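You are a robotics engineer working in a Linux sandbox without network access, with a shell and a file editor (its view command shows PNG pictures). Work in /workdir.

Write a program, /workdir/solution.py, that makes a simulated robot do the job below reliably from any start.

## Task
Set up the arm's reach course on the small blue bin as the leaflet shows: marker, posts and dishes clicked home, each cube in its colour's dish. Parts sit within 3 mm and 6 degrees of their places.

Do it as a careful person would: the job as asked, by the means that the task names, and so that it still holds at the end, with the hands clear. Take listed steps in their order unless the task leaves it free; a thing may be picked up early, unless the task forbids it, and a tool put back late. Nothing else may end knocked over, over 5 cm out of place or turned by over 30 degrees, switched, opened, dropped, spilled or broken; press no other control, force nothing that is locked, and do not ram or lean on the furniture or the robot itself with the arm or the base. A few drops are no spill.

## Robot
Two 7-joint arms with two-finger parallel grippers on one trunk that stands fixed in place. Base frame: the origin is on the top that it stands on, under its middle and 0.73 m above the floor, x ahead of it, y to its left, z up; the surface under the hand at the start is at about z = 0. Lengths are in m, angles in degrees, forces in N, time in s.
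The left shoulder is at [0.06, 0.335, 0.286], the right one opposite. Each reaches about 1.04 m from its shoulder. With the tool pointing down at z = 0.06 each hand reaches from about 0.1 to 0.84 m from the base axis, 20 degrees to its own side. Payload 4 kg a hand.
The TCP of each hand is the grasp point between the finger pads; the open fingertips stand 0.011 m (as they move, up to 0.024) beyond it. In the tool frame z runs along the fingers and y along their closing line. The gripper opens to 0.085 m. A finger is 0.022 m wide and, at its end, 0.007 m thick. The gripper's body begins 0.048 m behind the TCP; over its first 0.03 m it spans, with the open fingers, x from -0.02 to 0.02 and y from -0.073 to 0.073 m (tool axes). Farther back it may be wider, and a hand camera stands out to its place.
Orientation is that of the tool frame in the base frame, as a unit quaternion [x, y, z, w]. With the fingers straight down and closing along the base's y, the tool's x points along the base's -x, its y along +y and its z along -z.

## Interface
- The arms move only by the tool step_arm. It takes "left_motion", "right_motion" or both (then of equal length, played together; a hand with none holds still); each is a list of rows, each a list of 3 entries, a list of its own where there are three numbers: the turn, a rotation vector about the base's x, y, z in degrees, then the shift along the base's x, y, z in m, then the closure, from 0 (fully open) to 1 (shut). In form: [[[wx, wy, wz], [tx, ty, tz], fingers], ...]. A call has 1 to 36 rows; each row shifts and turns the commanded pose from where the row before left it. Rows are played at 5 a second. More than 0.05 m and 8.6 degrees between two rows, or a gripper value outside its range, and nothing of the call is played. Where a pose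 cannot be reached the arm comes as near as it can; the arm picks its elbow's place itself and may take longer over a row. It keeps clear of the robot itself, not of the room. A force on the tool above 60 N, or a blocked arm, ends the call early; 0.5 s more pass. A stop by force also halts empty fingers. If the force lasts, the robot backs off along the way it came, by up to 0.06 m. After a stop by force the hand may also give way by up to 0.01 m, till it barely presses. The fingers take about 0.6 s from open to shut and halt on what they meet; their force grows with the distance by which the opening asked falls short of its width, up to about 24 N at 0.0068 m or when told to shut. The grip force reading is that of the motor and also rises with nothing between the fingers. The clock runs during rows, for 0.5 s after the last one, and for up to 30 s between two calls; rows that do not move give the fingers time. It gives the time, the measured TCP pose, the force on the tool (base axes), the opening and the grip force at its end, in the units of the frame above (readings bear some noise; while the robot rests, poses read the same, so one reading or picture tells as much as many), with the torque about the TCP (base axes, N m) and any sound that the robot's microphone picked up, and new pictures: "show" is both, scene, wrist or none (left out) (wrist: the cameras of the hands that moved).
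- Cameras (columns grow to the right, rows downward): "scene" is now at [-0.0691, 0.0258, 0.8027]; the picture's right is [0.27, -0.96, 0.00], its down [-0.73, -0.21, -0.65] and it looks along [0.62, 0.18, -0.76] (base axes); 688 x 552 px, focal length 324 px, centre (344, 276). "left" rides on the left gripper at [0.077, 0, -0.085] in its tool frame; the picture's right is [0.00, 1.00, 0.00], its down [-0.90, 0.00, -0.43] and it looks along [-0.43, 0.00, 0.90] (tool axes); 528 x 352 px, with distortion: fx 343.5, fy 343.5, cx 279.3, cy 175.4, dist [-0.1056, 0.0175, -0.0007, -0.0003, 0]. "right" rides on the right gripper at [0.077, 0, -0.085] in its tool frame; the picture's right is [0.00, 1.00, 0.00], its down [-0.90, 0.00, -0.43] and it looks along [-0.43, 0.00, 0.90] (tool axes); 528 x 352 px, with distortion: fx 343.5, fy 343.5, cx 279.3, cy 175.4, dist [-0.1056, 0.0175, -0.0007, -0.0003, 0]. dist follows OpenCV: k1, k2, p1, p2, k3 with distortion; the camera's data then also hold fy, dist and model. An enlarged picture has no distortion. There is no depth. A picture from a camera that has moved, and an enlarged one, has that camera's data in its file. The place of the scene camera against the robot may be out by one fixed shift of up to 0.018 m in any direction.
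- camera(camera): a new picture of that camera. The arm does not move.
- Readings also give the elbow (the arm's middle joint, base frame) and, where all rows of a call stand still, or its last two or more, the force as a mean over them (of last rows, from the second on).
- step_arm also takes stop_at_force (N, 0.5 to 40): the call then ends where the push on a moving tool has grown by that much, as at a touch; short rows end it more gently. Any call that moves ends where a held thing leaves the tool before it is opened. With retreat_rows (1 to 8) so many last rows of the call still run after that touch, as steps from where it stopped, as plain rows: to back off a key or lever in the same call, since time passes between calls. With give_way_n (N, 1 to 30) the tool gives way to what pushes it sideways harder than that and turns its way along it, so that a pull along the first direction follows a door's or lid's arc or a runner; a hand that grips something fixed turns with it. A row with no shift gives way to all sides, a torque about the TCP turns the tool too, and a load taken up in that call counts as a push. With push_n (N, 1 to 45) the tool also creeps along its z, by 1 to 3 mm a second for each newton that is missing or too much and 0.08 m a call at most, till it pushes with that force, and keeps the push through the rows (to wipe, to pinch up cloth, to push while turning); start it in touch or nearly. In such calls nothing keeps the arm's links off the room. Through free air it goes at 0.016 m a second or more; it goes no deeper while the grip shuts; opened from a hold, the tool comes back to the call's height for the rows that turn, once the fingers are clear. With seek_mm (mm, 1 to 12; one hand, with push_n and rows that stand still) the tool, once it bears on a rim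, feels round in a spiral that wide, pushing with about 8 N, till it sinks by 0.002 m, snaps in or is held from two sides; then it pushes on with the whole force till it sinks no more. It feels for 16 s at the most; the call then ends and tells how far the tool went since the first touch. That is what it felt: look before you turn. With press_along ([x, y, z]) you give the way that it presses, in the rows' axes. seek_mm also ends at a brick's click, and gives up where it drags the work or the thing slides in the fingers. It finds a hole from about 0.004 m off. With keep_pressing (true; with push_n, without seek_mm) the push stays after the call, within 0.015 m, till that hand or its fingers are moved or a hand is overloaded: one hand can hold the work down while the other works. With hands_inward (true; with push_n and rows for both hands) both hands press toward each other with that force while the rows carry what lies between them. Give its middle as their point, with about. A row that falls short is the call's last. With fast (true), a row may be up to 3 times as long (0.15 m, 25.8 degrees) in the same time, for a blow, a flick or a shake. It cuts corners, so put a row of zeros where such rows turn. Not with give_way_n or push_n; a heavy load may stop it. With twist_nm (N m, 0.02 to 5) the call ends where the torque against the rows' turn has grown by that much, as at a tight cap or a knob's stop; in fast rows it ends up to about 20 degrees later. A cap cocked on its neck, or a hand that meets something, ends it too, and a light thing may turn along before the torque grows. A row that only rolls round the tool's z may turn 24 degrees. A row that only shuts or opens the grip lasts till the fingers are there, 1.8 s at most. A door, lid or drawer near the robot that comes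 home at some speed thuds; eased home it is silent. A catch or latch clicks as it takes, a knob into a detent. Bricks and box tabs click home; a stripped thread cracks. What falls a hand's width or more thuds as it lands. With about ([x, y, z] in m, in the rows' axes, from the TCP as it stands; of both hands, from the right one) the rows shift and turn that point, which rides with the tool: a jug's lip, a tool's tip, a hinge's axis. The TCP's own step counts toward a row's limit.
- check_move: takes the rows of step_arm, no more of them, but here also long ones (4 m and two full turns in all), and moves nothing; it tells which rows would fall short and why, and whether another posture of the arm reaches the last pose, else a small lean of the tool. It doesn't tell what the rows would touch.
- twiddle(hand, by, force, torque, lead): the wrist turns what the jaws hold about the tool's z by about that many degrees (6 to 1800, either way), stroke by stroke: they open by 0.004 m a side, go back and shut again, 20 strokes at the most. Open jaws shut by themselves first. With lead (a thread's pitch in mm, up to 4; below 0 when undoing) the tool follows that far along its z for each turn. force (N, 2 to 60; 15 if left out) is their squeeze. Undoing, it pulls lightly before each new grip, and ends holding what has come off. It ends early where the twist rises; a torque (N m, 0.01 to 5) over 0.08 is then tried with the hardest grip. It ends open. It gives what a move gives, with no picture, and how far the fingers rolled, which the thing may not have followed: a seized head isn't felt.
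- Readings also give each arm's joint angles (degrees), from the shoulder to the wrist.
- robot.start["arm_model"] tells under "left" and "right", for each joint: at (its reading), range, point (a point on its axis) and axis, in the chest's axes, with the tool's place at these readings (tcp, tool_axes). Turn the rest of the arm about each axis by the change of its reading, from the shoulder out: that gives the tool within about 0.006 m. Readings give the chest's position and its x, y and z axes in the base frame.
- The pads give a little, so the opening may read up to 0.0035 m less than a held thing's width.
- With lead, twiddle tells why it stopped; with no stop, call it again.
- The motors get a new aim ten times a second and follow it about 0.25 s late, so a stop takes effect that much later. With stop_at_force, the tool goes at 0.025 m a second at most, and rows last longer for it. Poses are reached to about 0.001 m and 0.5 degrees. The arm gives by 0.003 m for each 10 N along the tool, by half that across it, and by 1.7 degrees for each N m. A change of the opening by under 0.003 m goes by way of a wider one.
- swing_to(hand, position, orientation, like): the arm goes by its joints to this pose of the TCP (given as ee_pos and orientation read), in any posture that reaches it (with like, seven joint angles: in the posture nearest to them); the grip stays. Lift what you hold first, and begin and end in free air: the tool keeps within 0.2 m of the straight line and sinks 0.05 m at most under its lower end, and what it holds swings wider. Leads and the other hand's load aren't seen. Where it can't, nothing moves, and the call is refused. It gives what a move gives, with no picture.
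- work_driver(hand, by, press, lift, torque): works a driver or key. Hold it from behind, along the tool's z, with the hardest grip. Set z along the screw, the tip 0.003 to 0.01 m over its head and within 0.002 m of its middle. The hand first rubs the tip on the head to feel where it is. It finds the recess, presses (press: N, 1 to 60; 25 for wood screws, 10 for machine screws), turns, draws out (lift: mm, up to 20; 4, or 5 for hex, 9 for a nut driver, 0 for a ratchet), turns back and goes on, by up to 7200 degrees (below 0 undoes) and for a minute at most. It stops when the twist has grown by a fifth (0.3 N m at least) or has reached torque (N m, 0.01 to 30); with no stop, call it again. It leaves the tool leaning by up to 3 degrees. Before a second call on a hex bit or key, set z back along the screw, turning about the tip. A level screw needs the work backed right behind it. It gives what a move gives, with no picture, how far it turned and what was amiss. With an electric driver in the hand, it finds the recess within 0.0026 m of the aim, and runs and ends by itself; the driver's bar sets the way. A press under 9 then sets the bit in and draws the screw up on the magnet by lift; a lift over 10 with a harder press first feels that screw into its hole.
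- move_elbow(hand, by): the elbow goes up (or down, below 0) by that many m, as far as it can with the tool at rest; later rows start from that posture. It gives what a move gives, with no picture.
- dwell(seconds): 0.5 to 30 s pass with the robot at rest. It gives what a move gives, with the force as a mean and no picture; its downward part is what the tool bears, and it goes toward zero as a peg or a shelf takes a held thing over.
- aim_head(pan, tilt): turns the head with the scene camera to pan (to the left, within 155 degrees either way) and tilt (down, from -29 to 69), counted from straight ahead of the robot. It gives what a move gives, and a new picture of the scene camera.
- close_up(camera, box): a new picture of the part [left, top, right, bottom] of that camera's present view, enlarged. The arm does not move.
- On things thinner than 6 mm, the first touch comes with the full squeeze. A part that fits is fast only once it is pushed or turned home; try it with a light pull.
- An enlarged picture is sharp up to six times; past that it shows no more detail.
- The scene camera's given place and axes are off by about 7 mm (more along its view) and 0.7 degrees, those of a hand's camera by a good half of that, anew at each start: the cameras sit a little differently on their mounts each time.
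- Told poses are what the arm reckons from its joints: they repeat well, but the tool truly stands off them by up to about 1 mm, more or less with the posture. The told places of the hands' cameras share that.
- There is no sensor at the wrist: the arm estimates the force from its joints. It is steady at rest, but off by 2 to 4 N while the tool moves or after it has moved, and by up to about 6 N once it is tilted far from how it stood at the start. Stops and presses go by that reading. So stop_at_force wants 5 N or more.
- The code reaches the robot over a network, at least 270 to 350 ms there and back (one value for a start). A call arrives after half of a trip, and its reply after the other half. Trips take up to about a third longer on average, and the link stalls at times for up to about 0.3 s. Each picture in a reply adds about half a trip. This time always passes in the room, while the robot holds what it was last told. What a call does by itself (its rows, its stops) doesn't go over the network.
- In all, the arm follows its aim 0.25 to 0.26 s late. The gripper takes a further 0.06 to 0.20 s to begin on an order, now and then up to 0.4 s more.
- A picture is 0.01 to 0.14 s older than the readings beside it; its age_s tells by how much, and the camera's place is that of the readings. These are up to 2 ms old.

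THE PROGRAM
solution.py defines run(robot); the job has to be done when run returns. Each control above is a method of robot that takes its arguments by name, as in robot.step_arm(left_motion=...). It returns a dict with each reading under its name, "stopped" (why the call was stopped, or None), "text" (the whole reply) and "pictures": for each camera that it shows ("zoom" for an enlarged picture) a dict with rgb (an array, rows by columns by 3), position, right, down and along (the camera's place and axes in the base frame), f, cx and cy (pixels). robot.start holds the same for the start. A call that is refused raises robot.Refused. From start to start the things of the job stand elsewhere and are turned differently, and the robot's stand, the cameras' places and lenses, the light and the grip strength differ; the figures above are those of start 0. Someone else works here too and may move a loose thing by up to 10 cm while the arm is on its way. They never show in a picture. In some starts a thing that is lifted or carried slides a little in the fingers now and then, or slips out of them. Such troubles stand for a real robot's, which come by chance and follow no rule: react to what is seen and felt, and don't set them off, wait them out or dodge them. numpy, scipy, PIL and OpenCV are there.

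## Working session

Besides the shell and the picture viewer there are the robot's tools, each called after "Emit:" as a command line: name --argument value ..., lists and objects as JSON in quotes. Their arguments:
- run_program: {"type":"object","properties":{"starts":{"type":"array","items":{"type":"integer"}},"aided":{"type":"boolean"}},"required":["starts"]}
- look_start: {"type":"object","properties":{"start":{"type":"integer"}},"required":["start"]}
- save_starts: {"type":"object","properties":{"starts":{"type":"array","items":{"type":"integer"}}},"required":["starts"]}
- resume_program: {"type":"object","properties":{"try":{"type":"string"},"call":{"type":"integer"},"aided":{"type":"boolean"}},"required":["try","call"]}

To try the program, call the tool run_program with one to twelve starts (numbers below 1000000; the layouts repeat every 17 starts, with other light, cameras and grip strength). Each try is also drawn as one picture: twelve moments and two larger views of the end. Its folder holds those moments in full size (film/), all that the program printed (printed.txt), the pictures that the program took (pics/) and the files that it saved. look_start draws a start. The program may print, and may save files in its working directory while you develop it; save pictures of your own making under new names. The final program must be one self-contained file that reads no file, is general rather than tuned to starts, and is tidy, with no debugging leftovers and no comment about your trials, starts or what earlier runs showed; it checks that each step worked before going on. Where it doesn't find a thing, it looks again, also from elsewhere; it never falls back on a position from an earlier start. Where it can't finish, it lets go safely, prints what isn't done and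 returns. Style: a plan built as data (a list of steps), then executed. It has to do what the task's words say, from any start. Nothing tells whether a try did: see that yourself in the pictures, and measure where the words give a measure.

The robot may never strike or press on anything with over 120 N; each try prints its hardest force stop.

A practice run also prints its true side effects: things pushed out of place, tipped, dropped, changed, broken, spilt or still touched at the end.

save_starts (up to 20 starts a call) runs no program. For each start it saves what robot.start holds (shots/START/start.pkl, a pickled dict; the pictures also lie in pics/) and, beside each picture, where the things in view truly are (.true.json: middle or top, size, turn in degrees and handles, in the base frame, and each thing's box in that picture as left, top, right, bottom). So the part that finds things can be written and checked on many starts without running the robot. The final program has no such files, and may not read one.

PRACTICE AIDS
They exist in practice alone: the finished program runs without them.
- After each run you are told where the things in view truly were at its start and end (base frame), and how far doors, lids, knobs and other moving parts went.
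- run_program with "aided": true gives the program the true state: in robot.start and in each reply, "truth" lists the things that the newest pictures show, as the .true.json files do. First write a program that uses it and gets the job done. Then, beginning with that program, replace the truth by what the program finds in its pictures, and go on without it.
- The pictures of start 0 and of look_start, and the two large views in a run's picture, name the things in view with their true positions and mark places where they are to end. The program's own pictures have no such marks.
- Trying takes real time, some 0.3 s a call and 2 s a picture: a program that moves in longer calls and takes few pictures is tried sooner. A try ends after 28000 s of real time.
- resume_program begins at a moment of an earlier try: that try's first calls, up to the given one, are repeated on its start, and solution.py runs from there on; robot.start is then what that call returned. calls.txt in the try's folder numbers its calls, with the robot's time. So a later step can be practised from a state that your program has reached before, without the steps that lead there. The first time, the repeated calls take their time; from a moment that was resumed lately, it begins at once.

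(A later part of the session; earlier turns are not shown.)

Emit:
run_program --starts '[12,7,16,0]' --aided true

```text
start 12: the program ran to its end; ended at 1704 s after 649 calls; force stops 0; side effects: none; picture: runs/023_start12/film.png
truly, at the start (base frame, m): target cube middle [0.838, 0.315, 0.016], turned 175.0 degrees; target cube middle [0.636, 0.541, 0.016], turned 66.0 degrees; target cube middle [0.703, 0.497, 0.016], turned -143.0 degrees; target cube middle [0.682, 0.618, 0.016], turned 16.0 degrees; start marker middle [0.363, -0.05, 0.015], turned -174.0 degrees; target post middle [0.578, 0.034, 0.025], turned -162.0 degrees; target dish middle [0.623, 0.434, 0.012], turned -143.0 degrees; target post middle [0.48, 0.11, 0.038], turned 42.0 degrees; target dish middle [0.754, 0.449, 0.012], turned -59.0 degrees; target post middle [0.364, 0.239, 0.045], turned 42.0 degrees; target dish middle [0.547, 0.522, 0.012], turned -61.0 degrees; target post middle [0.442, 0.153, 0.052], turned 42.0 degrees; target dish middle [0.716, 0.324, 0.012], turned -129.0 degrees; course leaflet middle [0.327, 0.561, 0.133], turned 43.0 degrees; peg plate middle [0.592, 0.228, 0.125], turned 45.0 degrees; post holder middle [0.442, 0.153, 0.009], turned 42.0 degrees
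truly, at the end (base frame, m): target cube middle [0.838, 0.315, 0.016], turned 175.0 degrees; target cube middle [0.636, 0.541, 0.016], turned 66.0 degrees; target cube middle [0.703, 0.497, 0.016], turned -143.0 degrees; target cube middle [0.682, 0.618, 0.016], turned 16.0 degrees; start marker middle [0.363, -0.05, 0.015], turned -174.0 degrees; target post middle [0.578, 0.034, 0.025], turned -162.0 degrees; target dish middle [0.623, 0.434, 0.012], turned -143.0 degrees; target post middle [0.622, 0.261, 0.153], turned 89.0 degrees; target dish middle [0.754, 0.449, 0.012], turned -59.0 degrees; target post middle [0.526, 0.23, 0.16], turned -33.0 degrees; target dish middle [0.547, 0.522, 0.012], turned -61.0 degrees; target post middle [0.525, 0.158, 0.008], turned -135.0 degrees; course leaflet middle [0.327, 0.561, 0.133], turned 43.0 degrees
pink post 0 True 18
pink post 1 True 133
pink post 2 True 128
toss: the pink post slipped out of the fingers
pink post 3 True 18
take pink post: the pink post cannot be reached
take pink post: the pink post cannot be reached
take pink post: the pink post cannot be reached
take pink post: the pink post cannot be reached
take pink post: the arm was stopped on its way
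take pink post: the pink post cannot be reached
pink post 4 False 257
orange post 0 True 32
orange post 1 True 111
take orange post: the orange post was not found
orange post 2 True 346
green post 0 True 16
take green post: the green post was not where it had been seen
take green post: the green post was not where it had been seen
take green post: the green post was not where it had been seen
take green post: the green post was not where it had been seen
green post 1 True 402

start 7: the program ran to its end; ended at 597 s after 247 calls; force stops 0; side effects: none; picture: runs/023_start7/film.png
truly, at the start (base frame, m): target cube middle [0.809, 0.404, 0.016], turned -122.0 degrees; target cube middle [0.575, 0.67, 0.016], turned -175.0 degrees; target cube middle [0.635, 0.571, 0.016], turned -28.0 degrees; start marker middle [0.192, 0.17, 0.015], turned -177.0 degrees; target post middle [0.329, 0.433, 0.025], turned -43.0 degrees; target dish middle [0.715, 0.342, 0.012], turned 52.0 degrees; target post middle [0.447, 0.16, 0.038], turned 45.0 degrees; target dish middle [0.812, 0.294, 0.012], turned -13.0 degrees; target post middle [0.324, 0.283, 0.045], turned 45.0 degrees; target dish middle [0.657, 0.474, 0.012], turned 140.0 degrees; target post middle [0.406, 0.201, 0.052], turned 45.0 degrees; target dish middle [0.538, 0.56, 0.012], turned -47.0 degrees; peg plate middle [0.522, 0.298, 0.125], turned 45.0 degrees; small bin lid middle [0.52, 0.301, 0.119], turned 45.0 degrees; post holder middle [0.406, 0.201, 0.009], turned 45.0 degrees; small bin middle [0.52, 0.301, 0.063], turned 45.0 degrees
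truly, at the end (base frame, m): target cube middle [0.809, 0.404, 0.016], turned -122.0 degrees; target cube middle [0.575, 0.67, 0.016], turned -175.0 degrees; target cube middle [0.635, 0.571, 0.016], turned -28.0 degrees; start marker middle [0.192, 0.17, 0.015], turned -177.0 degrees; target post middle [0.329, 0.433, 0.025], turned -43.0 degrees; target post middle [0.564, 0.309, 0.164], turned 0.0 degrees; target dish middle [0.812, 0.294, 0.012], turned -13.0 degrees; target post middle [0.487, 0.324, 0.159], turned -24.0 degrees; target dish middle [0.657, 0.474, 0.012], turned 140.0 degrees; target post middle [0.445, -0.008, 0.046], turned 64.0 degrees; target dish middle [0.538, 0.56, 0.012], turned -47.0 degrees; course leaflet middle [0.251, 0.606, 0.133], turned 59.0 degrees
pink post 0 True 21
pink post 1 True 18
pink post 2 True 161
pink post 3 True 27
pink post 4 True 17
seat: the pink post does not click
orange post 0 True 17
orange post 1 True 19
orange post 2 True 20
green post 0 True 13
green post 1 True 23
seat: the green post slipped out of the fingers
getting clear: the arm was stopped on its way

start 16: the program ran to its end; ended at 1385 s after 564 calls; force stops 0; side effects: none; picture: runs/023_start16/film.png
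truly, at the start (base frame, m): target cube middle [0.676, 0.342, 0.016], turned 126.0 degrees; target cube middle [0.662, 0.506, 0.016], turned 48.0 degrees; target cube middle [0.822, 0.415, 0.016], turned -5.0 degrees; target cube middle [0.708, 0.46, 0.016], turned -124.0 degrees; start marker middle [0.749, 0.221, 0.015], turned -16.0 degrees; target post middle [0.255, 0.287, 0.025], turned 160.0 degrees; target dish middle [0.61, 0.448, 0.012], turned 35.0 degrees; target post middle [0.486, 0.097, 0.038], turned 39.0 degrees; target dish middle [0.754, 0.367, 0.012], turned -54.0 degrees; target post middle [0.376, 0.232, 0.045], turned 39.0 degrees; target dish middle [0.543, 0.557, 0.012], turned 31.0 degrees; target post middle [0.449, 0.142, 0.052], turned 39.0 degrees; target dish middle [0.67, 0.59, 0.012], turned -29.0 degrees; peg plate middle [0.522, 0.298, 0.125], turned 45.0 degrees; small bin lid middle [0.52, 0.301, 0.119], turned 45.0 degrees; post holder middle [0.449, 0.142, 0.009], turned 39.0 degrees
truly, at the end (base frame, m): target cube middle [0.68, 0.347, 0.016], turned 134.0 degrees; target cube middle [0.662, 0.506, 0.016], turned 48.0 degrees; target cube middle [0.822, 0.415, 0.016], turned -5.0 degrees; target cube middle [0.708, 0.46, 0.016], turned -124.0 degrees; target post middle [0.255, 0.287, 0.025], turned 160.0 degrees; target dish middle [0.61, 0.448, 0.012], turned 35.0 degrees; target post middle [0.579, 0.361, 0.153], turned -5.0 degrees; target dish middle [0.754, 0.367, 0.012], turned -54.0 degrees; target post middle [0.486, 0.322, 0.16], turned 167.0 degrees; target dish middle [0.543, 0.557, 0.012], turned 31.0 degrees; target post middle [0.48, 0.386, 0.167], turned -155.0 degrees; target dish middle [0.67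, 0.59, 0.012], turned -29.0 degrees; course leaflet middle [0.203, 0.591, 0.133], turned 46.0 degrees
pink post 0 True 20
pink post 1 True 152
take pink post: the fingers missed the pink post
take pink post: the hand was stopped on its way
take pink post: the pink post slipped out of the fingers
pink post 2 True 200
take pink post: the hand was stopped on its way
take pink post: the pink post slipped out of the fingers
take pink post: the pink post slipped out of the fingers
pink post 3 True 174
take pink post: the hand was stopped on its way
take pink post: the hand was stopped on its way
pink post 4 True 136
orange post 0 True 13
orange post 1 True 22
take orange post: the fingers missed the orange post
take orange post: the orange post slipped out of the fingers
orange post 2 True 267
green post 0 True 25
green post 1 True 137

start 0: the program ran to its end; ended at 813 s after 329 calls; force stops 0; side effects: none; picture: runs/023_start0/film.png
truly, at the start (base frame, m): target cube middle [0.882, 0.341, 0.016], turned 38.0 degrees; target cube middle [0.541, 0.49, 0.016], turned 64.0 degrees; target cube middle [0.921, 0.282, 0.016], turned -104.0 degrees; target cube middle [0.49, 0.429, 0.016], turned 125.0 degrees; start marker middle [0.436, 0.002, 0.015], turned -75.0 degrees; target post middle [0.599, 0.035, 0.025], turned -118.0 degrees; target dish middle [0.696, 0.479, 0.012], turned -50.0 degrees; target post middle [0.453, 0.102, 0.038], turned 40.0 degrees; target dish middle [0.825, 0.267, 0.012], turned 123.0 degrees; target post middle [0.342, 0.236, 0.045], turned 40.0 degrees; target dish middle [0.603, 0.435, 0.012], turned -131.0 degrees; target post middle [0.416, 0.147, 0.052], turned 40.0 degrees; target dish middle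 [0.769, 0.373, 0.012], turned 23.0 degrees; course leaflet middle [0.309, 0.498, 0.133], turned 34.0 degrees; post holder middle [0.416, 0.147, 0.009], turned 40.0 degrees; peg plate middle [0.592, 0.228, 0.125], turned 45.0 degrees
truly, at the end (base frame, m): target cube middle [0.882, 0.341, 0.016], turned 38.0 degrees; target cube middle [0.541, 0.49, 0.016], turned 64.0 degrees; target cube middle [0.921, 0.282, 0.016], turned -104.0 degrees; target cube middle [0.49, 0.429, 0.016], turned 125.0 degrees; start marker middle [0.436, 0.002, 0.015], turned -75.0 degrees; target post middle [0.599, 0.035, 0.025], turned -118.0 degrees; target dish middle [0.696, 0.479, 0.012], turned -50.0 degrees; target post middle [0.623, 0.264, 0.153], turned 45.0 degrees; target post middle [0.527, 0.233, 0.161], turned -101.0 degrees; target dish middle [0.603, 0.435, 0.012], turned -131.0 degrees; target post middle [0.527, 0.297, 0.167], turned -43.0 degrees; target dish middle [0.769, 0.373, 0.012], turned 23.0 degrees; course leaflet middle [0.309, 0.498, 0.133], turned 34.0 degrees
pink post 0 True 25
toss: the pink post slipped out of the fingers
pink post 1 True 18
take pink post: the pink post slipped out of the fingers
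pink post 2 True 183
pink post 3 True 123
pink post 4 True 16
orange post 0 True 14
orange post 1 True 119
orange post 2 True 21
green post 0 True 14
green post 1 True 19
```

```bash
cd /workdir; grep -v "plate True\|plate False\|  look\|noted\|pushed" runs/023_start12/log.txt | cut -c1-220 | sed -n 1,200p
```

```text
   0.0 == find the bin #0 cpu1
   8.4 == find the leaflet's stand #5 cpu2
  21.2 leaflet (array([0.395, 0.507]), np.float64(47.0))
  21.2 == find the parts #8 cpu2
  59.9 calibrated left [2.0, -1.5, -0.2] [-0.44  0.39 -0.53] sag 0.5 plate [0.5903 0.2306 0.133 ] 45.14
  86.7 parts [('post holder', 0.83, [0.45, 0.14, 0.01, 0]), ('start marker', 0.96, [0.36, -0.05, 0.02, 0]), ('yellow post', 0.9, [0.58, 0.03, 0.03, 0]), ('green post', 0.78, [0.48, 0.11, 0.04, 0]), ('orange post', 0.91, 
  86.7 == take pink post #27 cpu18
  86.7  move pink post left lean0 cost0.5 spare16  cpu19
  95.6    aim ok s0.95 at[0.442, 0.154, 0.052] err[-0.4, 0.8, 0.0] tilt0.0/0 moved [-0.4, 0.2, 0.0]
 100.7    aim ok s0.95 at[0.442, 0.154, 0.052] err[-0.1, 1.4, 0.0] tilt0.0/0 moved [0.3, 0.6, 0.0]
 104.9    closed 0.0149 40.0 [-0.2, 1.2, 0.4]
 104.9 !! RESULT pink post 0 True 18
 104.9 == toss #35 cpu21
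 124.5    LOST pink post score0.95
 124.5 !! TOSSED pink post [-0.137 -0.016 -0.103]
 124.5 == take pink post #41 cpu21
 126.8  move pink post left lean76 cost4.6 spare12 SIDE [0.3  0.06 0.03] tilt 90->90 cpu27
 138.6    aim ok s0.87 at[0.521, 0.096, 0.026] err[-0.5, 1.1, 0.5] tilt90.0/90 moved [-0.4, -0.5, 0.0]
 143.9    aim REPLAN s0.87 at[0.52, 0.095, 0.026] err[-0.7, -0.1, 0.5] tilt90.0/90 moved [1.0, 0.4, -0.0]
 148.2  move pink post left lean150 cost13.8 spare16 SIDE [0.31 0.07 0.02] tilt 90->90 cpu31
 164.0    aim REPLAN s0.87 at[0.52, 0.096, 0.026] err[-0.7, 1.1, 0.5] tilt90.0/90 moved [-1.2, -0.4, 0.0]
 164.0  move pink post left lean-74 cost4.5 spare12 SIDE [0.29 0.06 0.03] tilt 90->90 cpu37
 174.5    aim ok s0.87 at[0.521, 0.096, 0.026] err[-0.1, 1.0, 0.5] tilt90.0/90 moved [0.6, -0.1, 0.0]
 179.7    aim ok s0.87 at[0.521, 0.096, 0.026] err[-0.3, 1.2, 0.5] tilt90.0/90 moved [-0.2, 0.2, 0.0]
 184.2    closed 0.0149 40.2 [0.1, 0.1, 0.3]
 200.2   confirm? pink post s0.30 at[0.315, 0.082, 0.008] err[-0.5, 2.3, 0.5] tilt90.0/90
 201.8   confirm: pink post s0.79 at[0.316, 0.081, 0.008] err[0.4, 0.9, 0.5] tilt90.0/90
 201.8  move pink post left lean-60 cost3.5 spare16 SIDE [0.25 0.01 0.07] tilt 90->0 cpu40
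 207.0    aim ok s0.79 at[0.316, 0.081, 0.008] err[0.4, 0.8, 0.5] tilt90.0/90 moved [-0.0, -0.1, 0.0]
 211.8    aim ok s0.79 at[0.316, 0.081, 0.008] err[0.4, 0.9, 0.5] tilt90.0/90 moved [-0.0, 0.1, 0.0]
 215.9    closed 0.0149 39.6 [-0.7, 1.1, -0.4]
 238.7   confirm? pink post s0.30 at[0.23, -0.004, 0.046] err[0.3, 1.4, 0.0] tilt0.0/0
 243.1   confirm: pink post s0.89 at[0.23, -0.004, 0.046] err[0.3, 1.2, 0.0] tilt0.0/0
 243.1  move pink post left lean0 cost0.4 spare16  cpu43
 248.6    aim ok s0.89 at[0.23, -0.004, 0.046] err[0.3, 0.6, 0.0] tilt0.0/0 moved [-0.0, -0.6, 0.0]
 253.3    aim ok s0.89 at[0.231, -0.005, 0.046] err[0.8, 0.3, 0.0] tilt0.0/0 moved [0.5, -0.3, 0.0]
 257.4    closed 0.0149 39.6 [-1.2, 1.4, -0.3]
 257.4 !! RESULT pink post 1 True 133
 257.4 == toss #93 cpu44
 274.1    LOST pink post score0.89
 274.1 !! TOSSED pink post [-0.136 -0.025 -0.103]
 274.1 == take pink post #99 cpu44
 277.0   confirm? pink post s0.78 at[0.499, 0.099, 0.026] err[-0.1, 1.2, 0.5] tilt90.0/90
 281.1   confirm: pink post s0.84 at[0.498, 0.099, 0.026] err[-0.8, 1.0, 0.5] tilt90.0/90
 281.1  move pink post left lean85 cost4.8 spare12 SIDE [0.3  0.06 0.03] tilt 90->90 cpu51
 294.2    aim ok s0.88 at[0.498, 0.099, 0.026] err[-0.6, 1.2, 0.5] tilt90.0/90 moved [0.2, 0.2, 0.0]
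 299.4    aim REPLAN s0.88 at[0.498, 0.098, 0.026] err[-1.4, -0.1, 0.5] tilt90.0/90 moved [0.6, 0.2, -0.0]
 302.8  move pink post left lean-99 cost4.0 spare12 SIDE [0.3  0.06 0.03] tilt 90->90 cpu58
 310.8    aim REPLAN s0.88 at[0.498, 0.099, 0.026] err[-0.5, 1.2, 0.5] tilt90.0/90 moved [-0.5, -0.2, 0.0]
 310.8  move pink post left lean82 cost4.8 spare22 SIDE [ 0.24 -0.02  0.03] tilt 90->90 cpu64
 319.8    aim ok s0.88 at[0.498, 0.099, 0.026] err[-0.8, 0.9, 0.5] tilt90.0/90 moved [-0.3, -0.4, 0.0]
 324.8    aim ok s0.88 at[0.498, 0.098, 0.026] err[-0.9, 0.4, 0.5] tilt90.0/90 moved [-0.1, -0.4, 0.0]
 329.1    closed 0.0149 39.9 [-0.3, 1.4, 0.5]
 347.4   confirm? pink post s0.30 at[0.252, 0.019, 0.008] err[0.6, -0.4, 0.5] tilt90.0/90
 349.0   confirm: pink post s0.85 at[0.251, 0.02, 0.008] err[0.3, 0.7, 0.5] tilt90.0/90
 349.0  move pink post left lean70 cost3.1 spare16 SIDE [ 0.21 -0.04  0.06] tilt 90->0 cpu66
 354.3    aim ok s0.86 at[0.251, 0.02, 0.008] err[0.1, 0.8, 0.5] tilt90.0/90 moved [-0.3, 0.1, 0.0]
 359.1    aim ok s0.86 at[0.251, 0.02, 0.008] err[0.3, 0.9, 0.5] tilt90.0/90 moved [0.3, 0.0, 0.0]
 363.1    closed 0.0149 39.6 [-0.5, 0.6, 0.7]
 386.9   confirm? pink post s0.30 at[0.188, -0.046, 0.046] err[0.9, 0.9, -0.0] tilt0.0/0
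 389.5   confirm: pink post s0.90 at[0.187, -0.046, 0.046] err[0.1, 0.8, -0.0] tilt0.0/0
 389.5  move pink post left lean10 cost0.5 spare16  cpu69
 394.0    aim ok s0.90 at[0.187, -0.046, 0.046] err[0.0, 0.9, -0.0] tilt0.0/0 moved [-0.1, 0.1, 0.0]
 398.6    aim ok s0.90 at[0.186, -0.046, 0.046] err[-0.5, 0.9, -0.0] tilt0.0/0 moved [-0.6, 0.0, 0.0]
 402.6    closed 0.0149 40.2 [-1.4, 1.9, 0.6]
 402.6 !! RESULT pink post 2 True 128
 402.6 == toss #152 cpu69
 405.4    LOST pink post score0.90
 405.4 !! SETBACK the pink post slipped out of the fingers
 412.1 == take pink post #157 cpu70
 416.3  move pink post left lean0 cost0.5 spare16  cpu71
 421.8    aim ok s0.94 at[0.194, -0.047, 0.046] err[-0.3, 0.4, 0.0] tilt0.0/0 moved [-0.6, -0.0, 0.0]
 426.2    aim ok s0.94 at[0.193, -0.047, 0.046] err[-0.5, 0.1, 0.0] tilt0.0/0 moved [-0.2, -0.3, 0.0]
 430.0    closed 0.0149 40.2 [-0.1, 0.1, 0.9]
 430.0 !! RESULT pink post 3 True 18
 430.0 == toss #167 cpu72
 442.2    LOST pink post score0.94
 442.2 !! TOSSED pink post [-0.144 -0.059 -0.103]
 442.2 == take pink post #172 cpu72
 444.1    LOST pink post score0.80
 444.1 !! SETBACK the pink post cannot be reached
 463.8   confirm? pink post s0.74 at[0.526, 0.157, 0.008] err[0.6, -0.1, -0.5] tilt90.0/90
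 474.4   confirm: pink post s0.88 at[0.525, 0.157, 0.008] err[-0.2, 0.4, -0.5] tilt90.0/90
 474.4    LOST pink post score0.88
 474.4 !! SETBACK the pink post cannot be reached
 489.5   confirm? pink post s0.73 at[0.523, 0.159, 0.008] err[-1.7, 2.2, -0.5] tilt90.0/90
 496.7   confirm: pink post s0.82 at[0.525, 0.158, 0.008] err[0.1, 0.5, -0.5] tilt90.0/90
 496.7    LOST pink post score0.82
 496.7 !! SETBACK the pink post cannot be reached
 511.6   confirm? pink post s0.72 at[0.523, 0.159, 0.008] err[-1.5, 1.6, -0.5] tilt90.0/90
 518.8   confirm: pink post s0.78 at[0.525, 0.158, 0.008] err[0.3, 0.6, -0.5] tilt90.0/90
 518.8 !! SETBACK the pink post cannot be reached
 600.9    #231 swing_to {} stopped (left hand): the arm was blocked; the commanded pose is now the measured one heard None [] F [-0.9, 0.0, -1.4] w 0.0837
 600.9 !! SETBACK the arm was stopped on its way
 621.8   confirm? pink post s0.44 at[0.541, 0.136, 0.025] err[15.7, -20.7, 17.1] tilt164.5/90
 648.0   confirm: pink post s0.60 at[0.54, 0.139, 0.025] err[14.5, -18.4, 16.8] tilt164.5/90
 648.0  move pink post left lean165 cost4.9 spare-15 SHOVE [0.   0.16 0.  ] cpu117
 654.5    closed 0.0 32.1 [-0.1, -0.9, 0.3]
 658.8    aim REPLAN s0.60 at[0.537, 0.13, 0.016] err[12.4, -27.2, 8.5] tilt140.6/90 moved [-1.8, -8.5, -8.1]
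 658.8  move pink post left lean-171 cost5.4 spare12 SIDE [0.3  0.07 0.06] tilt 141->141 propped cpu142
 688.0    aim REPLAN s0.66 at[0.526, 0.158, 0.007] err[0.6, 1.1, -1.1] tilt90.3/90 moved [-12.8, 28.5, -8.8]
 688.0 !! SETBACK the pink post cannot be reached
 699.4 !! RESULT pink post 4 False 257
 699.4 == take orange post #256 cpu147
 699.4  move orange post left lean-20 cost1.0 spare16  cpu147
 706.7    aim REPLAN s0.96 at[0.365, 0.245, 0.039] err[0.8, 5.9, -6.0] tilt0.0/0 moved [-5.4, 0.7, -18.0]
 706.7  move orange post left lean-20 cost1.1 spare16  cpu149
 711.1    aim ok s0.96 at[0.365, 0.245, 0.039] err[1.0, 5.8, -6.0] tilt0.0/0 moved [0.2, -0.0, 0.0]
 716.5    aim REPLAN s0.96 at[0.364, 0.24, 0.045] err[-0.4, 0.9, 0.0] tilt0.0/0 moved [-1.4, -5.0, 6.0]
 719.1  move orange post left lean-20 cost0.7 spare16  cpu151
 721.9    aim ok s0.96 at[0.363, 0.239, 0.045] err[-0.8, 0.4, 0.0] tilt0.0/0 moved [-0.4, -0.4, 0.0]
 727.2    aim ok s0.96 at[0.364, 0.24, 0.045] err[-0.3, 1.2, 0.0] tilt0.0/0 moved [0.4, 0.8, 0.0]
 731.3    closed 0.0149 39.9 [-0.5, 0.6, 1.0]
 731.3 !! RESULT orange post 0 True 32
 731.3 == toss #273 cpu153
 743.6    LOST orange post score0.96
 743.6 !! TOSSED orange post [-0.136 -0.037 -0.103]
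 743.6 == take orange post #278 cpu153
 746.9  move orange post left lean-80 cost11.5 spare16 SIDE [0.31 0.08 0.03] tilt 90->90 cpu155
 759.8    aim REPLAN s0.83 at[0.513, 0.1, 0.026] err[-0.9, -0.5, 0.5] tilt90.0/90 moved [0.5, 0.2, -0.0]
 759.8  move orange post left lean100 cost11.2 spare16 SIDE [0.31 0.08 0.03] tilt 90->90 cpu157
 764.2    aim ok s0.83 at[0.513, 0.099, 0.026] err[-0.8, -0.6, 0.5] tilt90.0/90 moved [0.0, -0.1, 0.0]
 769.6    aim ok s0.83 at[0.513, 0.099, 0.026] err[-0.8, -0.6, 0.5] tilt90.0/90 moved [0.0, 0.0, 0.0]
 774.4    closed 0.0143 40.0 [-0.7, 0.2, 0.2]
 792.2   confirm? orange post s0.30 at[0.315, 0.081, 0.007] err[-3.5, -1.4, 0.4] tilt90.0/90
 793.9   confirm: orange post s0.78 at[0.318, 0.082, 0.007] err[-0.2, 0.4, 0.4] tilt90.0/90
 793.9  move orange post left lean-30 cost3.6 spare16 SIDE [0.32 0.1  0.06] tilt 90->0 cpu160
 800.4    aim ok s0.78 at[0.318, 0.082, 0.007] err[-0.3, 0.2, 0.4] tilt90.0/90 moved [-0.1, -0.2, 0.0]
 807.0    aim ok s0.83 at[0.317, 0.082, 0.007] err[-0.6, 0.1, 0.4] tilt90.0/90 moved [-0.3, -0.1, 0.0]
 812.4    closed 0.0149 40.6 [-0.8, 0.6, -0.3]
 834.7   confirm? orange post s0.30 at[0.315, 0.082, 0.039] err[-0.2, 0.6, 0.0] tilt0.0/0
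 839.2   confirm: orange post s0.72 at[0.315, 0.081, 0.039] err[-0.1, 0.3, 0.0] tilt0.0/0
 839.2  move orange post left lean10 cost0.5 spare16  cpu166
 845.2    aim ok s0.79 at[0.315, 0.081, 0.039] err[-0.3, 0.4, 0.0] tilt0.0/0 moved [-0.1, 0.1, 0.0]
 850.7    aim ok s0.90 at[0.315, 0.082, 0.039] err[-0.1, 1.0, 0.0] tilt0.0/0 moved [0.1, 0.7, 0.0]
 854.9    closed 0.0149 39.8 [-1.1, 0.5, 1.2]
 854.9 !! RESULT orange post 1 True 111
 854.9 == toss #323 cpu167
 868.7    LOST orange post score0.90
 868.7 !! TOSSED orange post [-0.136  0.039 -0.103]
 868.7 == take orange post #328 cpu167
 873.3   confirm? orange post s0.73 at[0.464, 0.161, 0.039] err[-0.6, 1.5, -18.0] tilt0.0/0
 899.5   confirm: orange post s0.00 nopose
 922.2   confirm? orange post s0.64 at[0.468, 0.184, 0.039] err[2.5, 23.7, -18.0] tilt0.0/0
 960.0   confirm: orange post s0.00 nopose
 970.2   confirm? orange post s0.43 at[0.491, 0.174, 0.017] err[-29.2, 20.2, 9.0] tilt63.2/90
1009.2   confirm: orange post s0.00 nopose
1014.8    swing posture differs [ 36.  -2.  -0. 103.  32.  60. -79.] [ 22.  -2. -13. 103.  31.  59. -78.]
1134.5 calibrated right [1.7, -3.7, -1.9] [ 0.01 -0.02  0.29] sag 0.3 plate [0.5903 0.2296 0.133 ] 45.2
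1183.7 !! SETBACK the orange post was not found
1191.5   confirm? orange post s0.65 at[0.465, 0.16, 0.045] err[0.2, 0.0, -12.0] tilt0.0/0
1195.9   confirm: orange post s0.65 at[0.465, 0.159, 0.057] err[0.2, -0.6, -0.0] tilt0.0/0
1195.9  move orange post right lean20 cost1.0 spare16  cpu213
1204.1    aim ok s0.82 at[0.465, 0.159, 0.057] err[-0.2, -0.5, -0.0] tilt0.0/0 moved [-0.4, 0.1, 0.0]
1209.2    aim ok s0.82 at[0.465, 0.16, 0.057] err[0.0, -0.2, -0.0] tilt0.0/0 moved [0.2, 0.3, 0.0]
1215.0    closed 0.0149 39.8 [0.8, -0.2, 2.9]
1215.0 !! RESULT orange post 2 True 346
1215.0 == seat #442 cpu216
1239.0 == take green post #453 cpu217
1239.0  move green post right lean30 cost1.3 spare16  cpu218
1246.1    aim ok s0.93 at[0.479, 0.109, 0.038] err[-0.7, -0.8, 0.0] tilt0.0/0 moved [-0.7, 0.1, 0.0]
1251.0    aim ok s0.93 at[0.48, 0.109, 0.038] err[-0.4, -0.9, 0.0] tilt0.0/0 moved [0.3, -0.2, 0.0]
1255.0    closed 0.0149 39.4 [-0.1, 0.2, 3.1]
1255.0 !! RESULT green post 0 True 16
1255.0 == toss #461 cpu219
1266.0    LOST green post score0.93
1266.0 !! TOSSED green post [-0.131  0.025 -0.103]
1266.0 == take green post #466 cpu219
1269.8   confirm? green post s0.76 at[0.502, 0.156, 0.008] err[0.7, -0.1, -0.5] tilt90.0/90
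1273.6   confirm: green post s0.78 at[0.501, 0.155, 0.008] err[-0.4, -0.6, -0.5] tilt90.0/90
1273.6  move green post left lean-14 cost4.7 spare61 SIDE [0.31 0.07 0.02] tilt 90->90 cpu223
1293.6    aim REPLAN s0.78 at[0.502, 0.156, 0.008] err[1.4, -0.4, -0.5] tilt90.0/90 moved [0.2, 1.5, -0.0]
1293.6  move green post left lean103 cost2.8 spare61 SIDE [0.31 0.07 0.02] tilt 90->90 cpu230
1302.0    aim ok s0.78 at[0.502, 0.155, 0.008] err[1.0, -1.0, -0.5] tilt90.0/90 moved [-0.3, -0.6, 0.0]
1309.6    aim REPLAN s0.78 at[0.501, 0.156, 0.008] err[-0.5, 0.4, -0.5] tilt90.0/90 moved [-0.1, -0.0, 0.0]
1314.1  move green post left lean-60 cost2.2 spare61 SIDE [0.31 0.07 0.02] tilt 90->90 cpu238
1318.8    aim REPLAN s0.78 at[0.502, 0.155, 0.008] err[1.4, -0.5, -0.5] tilt90.0/90 moved [0.4, 0.5, -0.0]
1318.8  move green post left lean135 cost2.5 spare61 SIDE [0.31 0.07 0.02] tilt 90->90 cpu243
1326.9    aim REPLAN s0.69 at[0.501, 0.157, 0.008] err[-0.1, 0.8, -0.5] tilt90.0/90 moved [-0.0, -0.0, 0.0]
1326.9  move green post left lean-62 cost2.6 spare61 SIDE [0.31 0.07 0.02] tilt 90->90 cpu247
1334.0    aim ok s0.84 at[0.5, 0.157, 0.008] err[-0.5, 0.8, -0.5] tilt90.0/90 moved [-0.4, -0.0, 0.0]
1338.7    aim REPLAN s0.84 at[0.502, 0.155, 0.008] err[1.1, -0.9, -0.5] tilt90.0/90 moved [0.2, -0.3, -0.0]
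1344.2 !! SETBACK the green post was not where it had been seen
1351.0  move green post left lean114 cost2.7 spare61 SIDE [0.31 0.07 0.02] tilt 90->90 cpu254
1360.9    aim REPLAN s0.80 at[0.501, 0.157, 0.008] err[-0.1, 0.9, -0.5] tilt90.0/90 moved [0.3, 0.4, 0.0]
1360.9  move green post left lean7 cost2.8 spare61 SIDE [0.31 0.07 0.02] tilt 90->90 cpu258
1368.1    aim ok s0.85 at[0.501, 0.157, 0.008] err[-0.2, 0.7, -0.5] tilt90.0/90 moved [-0.1, -0.2, 0.0]
1373.0    aim REPLAN s0.85 at[0.502, 0.155, 0.008] err[1.1, -0.9, -0.5] tilt90.0/90 moved [-0.2, -0.2, -0.0]
1376.4  move green post left lean177 cost2.5 spare61 SIDE [0.31 0.07 0.02] tilt 90->90 cpu262
1381.0    aim REPLAN s0.72 at[0.5, 0.156, 0.008] err[-0.6, 0.5, -0.5] tilt90.0/90 moved [-0.1, 0.0, 0.0]
1381.0  move green post left lean-34 cost2.6 spare61 SIDE [0.31 0.07 0.02] tilt 90->90 cpu266
1387.4    aim ok s0.72 at[0.501, 0.157, 0.008] err[-0.4, 0.7, -0.5] tilt90.0/90 moved [0.2, 0.2, 0.0]
1393.2    aim REPLAN s0.72 at[0.502, 0.155, 0.008] err[1.2, -0.9, -0.5] tilt90.0/90 moved [0.1, -0.2, -0.0]
1398.5  move green post left lean140 cost2.5 spare61 SIDE [0.31 0.07 0.02] tilt 90->90 cpu272
1403.1    aim REPLAN s0.72 at[0.501, 0.157, 0.008] err[-0.1, 0.9, -0.5] tilt90.0/90 moved [0.2, 0.4, 0.0]
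1403.1 !! SETBACK the green post was not where it had been seen
1411.4  move green post left lean-38 cost2.9 spare61 SIDE [0.31 0.07 0.02] tilt 90->90 cpu277
1420.9    aim ok s0.82 at[0.501, 0.157, 0.008] err[-0.4, 0.8, -0.5] tilt90.0/90 moved [-0.3, -0.1, 0.0]
1425.5    aim REPLAN s0.82 at[0.502, 0.155, 0.008] err[0.9, -1.1, -0.5] tilt90.0/90 moved [-0.2, -0.5, -0.0]
1430.7  move green post left lean154 cost2.5 spare61 SIDE [0.31 0.07 0.02] tilt 90->90 cpu283
```

```bash
cd /workdir; F='plate True\|plate False\|  look\|noted\|aim ok\|closed 0.0149'; grep -v "$F" runs/023_start12/log.txt | cut -c1-200 | tail -32; echo; echo ==== 7;  grep -v "$F" runs/023_start7/log.txt | cut -c1-200 | tail -n +28
```

```text
1472.9 !! SETBACK the green post was not where it had been seen
1479.7  move green post left lean174 cost2.7 spare61 SIDE [0.31 0.07 0.02] tilt 90->90 cpu303
1488.6    aim REPLAN s0.80 at[0.501, 0.156, 0.008] err[-0.2, 0.4, -0.5] tilt90.0/90 moved [0.4, 0.2, 0.0]
1488.6  move green post left lean-51 cost2.2 spare61 SIDE [0.31 0.07 0.02] tilt 90->90 cpu306
1502.6    aim REPLAN s0.80 at[0.501, 0.157, 0.008] err[-0.4, 0.8, -0.5] tilt90.0/90 moved [-4.8, -4.4, 0.0]
1507.2  move green post left lean-19 cost2.7 spare61 SIDE [0.31 0.07 0.02] tilt 90->90 cpu314
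1517.6    aim REPLAN s0.82 at[0.502, 0.155, 0.008] err[0.8, -0.7, -0.5] tilt90.0/90 moved [-0.2, -0.3, -0.0]
1521.3  move green post left lean151 cost2.5 spare61 SIDE [0.31 0.07 0.02] tilt 90->90 cpu318
1525.8    aim REPLAN s0.82 at[0.501, 0.157, 0.008] err[-0.3, 0.7, -0.5] tilt90.0/90 moved [0.4, 0.1, 0.0]
1525.8  move green post left lean-23 cost2.5 spare61 SIDE [0.31 0.07 0.02] tilt 90->90 cpu322
1536.9    aim REPLAN s0.82 at[0.502, 0.155, 0.008] err[1.1, -0.7, -0.5] tilt90.0/90 moved [-0.3, -0.2, -0.0]
1540.6 !! SETBACK the green post was not where it had been seen
1547.3  move green post left lean145 cost2.6 spare61 SIDE [0.31 0.07 0.02] tilt 90->90 cpu327
1556.5    aim REPLAN s0.82 at[0.5, 0.157, 0.008] err[-0.6, 0.8, -0.5] tilt90.0/90 moved [-0.2, 0.1, 0.0]
1556.5  move green post left lean-38 cost2.4 spare61 SIDE [0.31 0.07 0.02] tilt 90->90 cpu331
1567.2    aim REPLAN s0.82 at[0.505, 0.162, 0.008] err[4.1, 5.7, -0.5] tilt90.0/90 moved [4.4, 5.1, 0.0]
1570.8  move green post left lean-38 cost3.0 spare61 SIDE [0.31 0.08 0.02] tilt 90->90 cpu335
1587.6    closed 0.064 39.5 [1.0, 1.7, -0.3]
1603.4   confirm? green post s0.30 at[0.314, 0.081, 0.008] err[-1.6, -0.8, 0.5] tilt90.0/90
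1609.3   confirm: green post s0.83 at[0.316, 0.083, 0.008] err[-0.2, 1.0, 0.5] tilt90.0/90
1609.3  move green post left lean60 cost3.5 spare16 SIDE [ 0.25 -0.    0.04] tilt 90->0 cpu340
1652.3   confirm? green post s0.30 at[0.231, -0.005, 0.032] err[1.7, 0.2, 0.0] tilt0.0/0
1655.0   confirm: green post s0.86 at[0.229, -0.005, 0.032] err[0.1, 0.1, 0.0] tilt0.0/0
1655.0  move green post left lean10 cost0.6 spare16  cpu342
1668.2 !! RESULT green post 1 True 402
1668.2 == seat #633 cpu343
1684.3    pushed 17 - before [1.3, 0.0] vs landing [0.2, -0.7, 11.3] 
1684.3    slide [1.0] slid0.0 true-est(part axes)[1.1, -0.2, 0.7] tilt0.0/0
1684.3    ANEW [] [0.0, 0.0, 0.0] [-0.2, -0.1, 0.0] true-est(part axes)[1.1, -0.2, 0.7] tilt0.0/0
1689.7    #644 step_arm {'stop_at_force': 11} stopped in row 10 (left hand): the force on the tool changed by as much as was asked; the  heard None [] F [-0.4, 1.9, 0.7] w 0.0149
1689.7    pushed 11 - before [0.3, 1.0] vs landing [-0.5, -1.4, 4.6] 
1692.4    pushed 17 SNAP before [0.2, -0.1] vs landing [-0.2, -1.6, 0.0] 

==== 7
 203.3    aim REPLAN s0.72 at[0.481, 0.187, 0.064] err[2.5, 3.0, 2.0] tilt0.0/18 moved [6.7, 7.8, 0.0]
 206.1  move pink post left lean-29 cost5.6 spare12 SIDE [0.34 0.04 0.04] tilt 0->0 cpu57
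 220.4    closed 0.0147 30.6 [-2.5, -1.1, -0.2]
 235.9   confirm? pink post s0.30 at[0.353, 0.048, 0.046] err[-8.9, -6.1, 38.0] tilt0.0/90
 267.6   confirm: pink post s0.84 at[0.363, 0.055, 0.008] err[1.0, 1.0, -0.5] tilt90.0/90
 267.6  move pink post left lean70 cost4.5 spare16 SIDE [ 0.4  -0.03  0.06] tilt 90->0 cpu62
 285.6    closed 0.0147 30.9 [-0.4, 0.7, -0.1]
 308.6   confirm? pink post s0.30 at[0.416, -0.016, 0.046] err[-0.1, 0.3, 0.0] tilt0.0/0
 311.7   confirm: pink post s0.93 at[0.416, -0.015, 0.046] err[0.3, 1.2, 0.0] tilt0.0/0
 311.7  move pink post left lean10 cost0.4 spare16  cpu64
 324.7    closed 0.0147 30.7 [-0.4, -1.5, -0.7]
 324.7 !! RESULT pink post 2 True 161
 324.7 == toss #118 cpu65
 337.1    LOST pink post score0.93
 337.1 !! TOSSED pink post [-0.131 -0.072 -0.103]
 337.1 == take pink post #123 cpu65
 341.3  move pink post left lean-20 cost2.8 spare16  cpu67
 350.3    aim REPLAN s0.92 at[0.481, 0.159, 0.064] err[1.1, 1.2, 0.0] tilt0.0/0 moved [-1.6, -7.4, 18.0]
 350.3  move pink post left lean-10 cost1.5 spare16  cpu68
 364.1    closed 0.0147 30.7 [-1.8, 0.1, 0.0]
 364.1 !! RESULT pink post 3 True 27
 364.1 == toss #136 cpu69
 374.3    LOST pink post score0.92
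 374.3 !! TOSSED pink post [-0.13  -0.091 -0.103]
 374.3 == take pink post #141 cpu69
 376.9  move pink post left lean-20 cost1.2 spare16  cpu70
 391.5    closed 0.0147 30.6 [-1.1, -0.1, 1.1]
 391.5 !! RESULT pink post 4 True 17
 391.5 == seat #151 cpu72
 408.3    pushed 17 - before [-0.5, 0.5] vs landing [-0.1, -0.1, 0.1] 
 410.3    pushed 17 - before [0.1, -0.0] vs landing [-0.0, -0.2, 0.1] 
 412.7    pushed 27 - before [0.2, -0.1] vs landing [0.2, 0.0, -0.7] 
 412.7 !! SETBACK the pink post does not click
 437.0 == take orange post #170 cpu73
 437.0  move orange post left lean-20 cost1.1 spare16  cpu74
 454.3    closed 0.0147 31.2 [-0.6, -1.0, 1.0]
 454.3 !! RESULT orange post 0 True 17
 454.3 == toss #178 cpu75
 466.1    LOST orange post score0.92
 466.1 !! TOSSED orange post [-0.151  0.114 -0.103]
 466.1 == take orange post #183 cpu75
 469.5  move orange post left lean-30 cost1.2 spare16  cpu76
 485.0    closed 0.0147 31.0 [-1.1, -1.8, -0.4]
 485.0 !! RESULT orange post 1 True 19
 485.0 == toss #193 cpu77
 495.7    LOST orange post score0.88
 495.7 !! TOSSED orange post [-0.153  0.074 -0.103]
 495.7 == take orange post #198 cpu77
 499.9  move orange post left lean-20 cost1.0 spare16  cpu79
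 515.7    closed 0.0147 30.1 [-0.8, -2.2, 0.1]
 515.7 !! RESULT orange post 2 True 20
 515.7 == seat #208 cpu80
 532.2    pushed 17 SNAP before [0.5, 0.2] vs landing [-0.0, -0.1, -0.6] 
 536.4 == take green post #218 cpu81
 536.4  move green post left lean0 cost0.4 spare16  cpu82
 549.0    closed 0.0147 30.4 [0.0, -0.1, 0.0]
 549.0 !! RESULT green post 0 True 13
 549.0 == toss #226 cpu83
 561.2    LOST green post score1.00
 561.2 !! TOSSED green post [-0.153  0.114 -0.103]
 561.2 == take green post #231 cpu83
 564.6  move green post left lean-30 cost1.7 spare16  cpu84
 584.1    closed 0.0147 30.4 [0.6, -2.6, -1.8]
 584.1 !! RESULT green post 1 True 23
 584.1 == seat #242 cpu85
 591.0    LOST green post score0.84
 591.0 !! SETBACK the green post slipped out of the fingers
 592.1    #246 swing_to {} stopped (left hand): the held thing left the tool; the commanded pose is now the measured  heard None [] F [-1.0, -1.1, -1.8] w 0.0
 592.1 !! RECOVER the arm was stopped on its way
```

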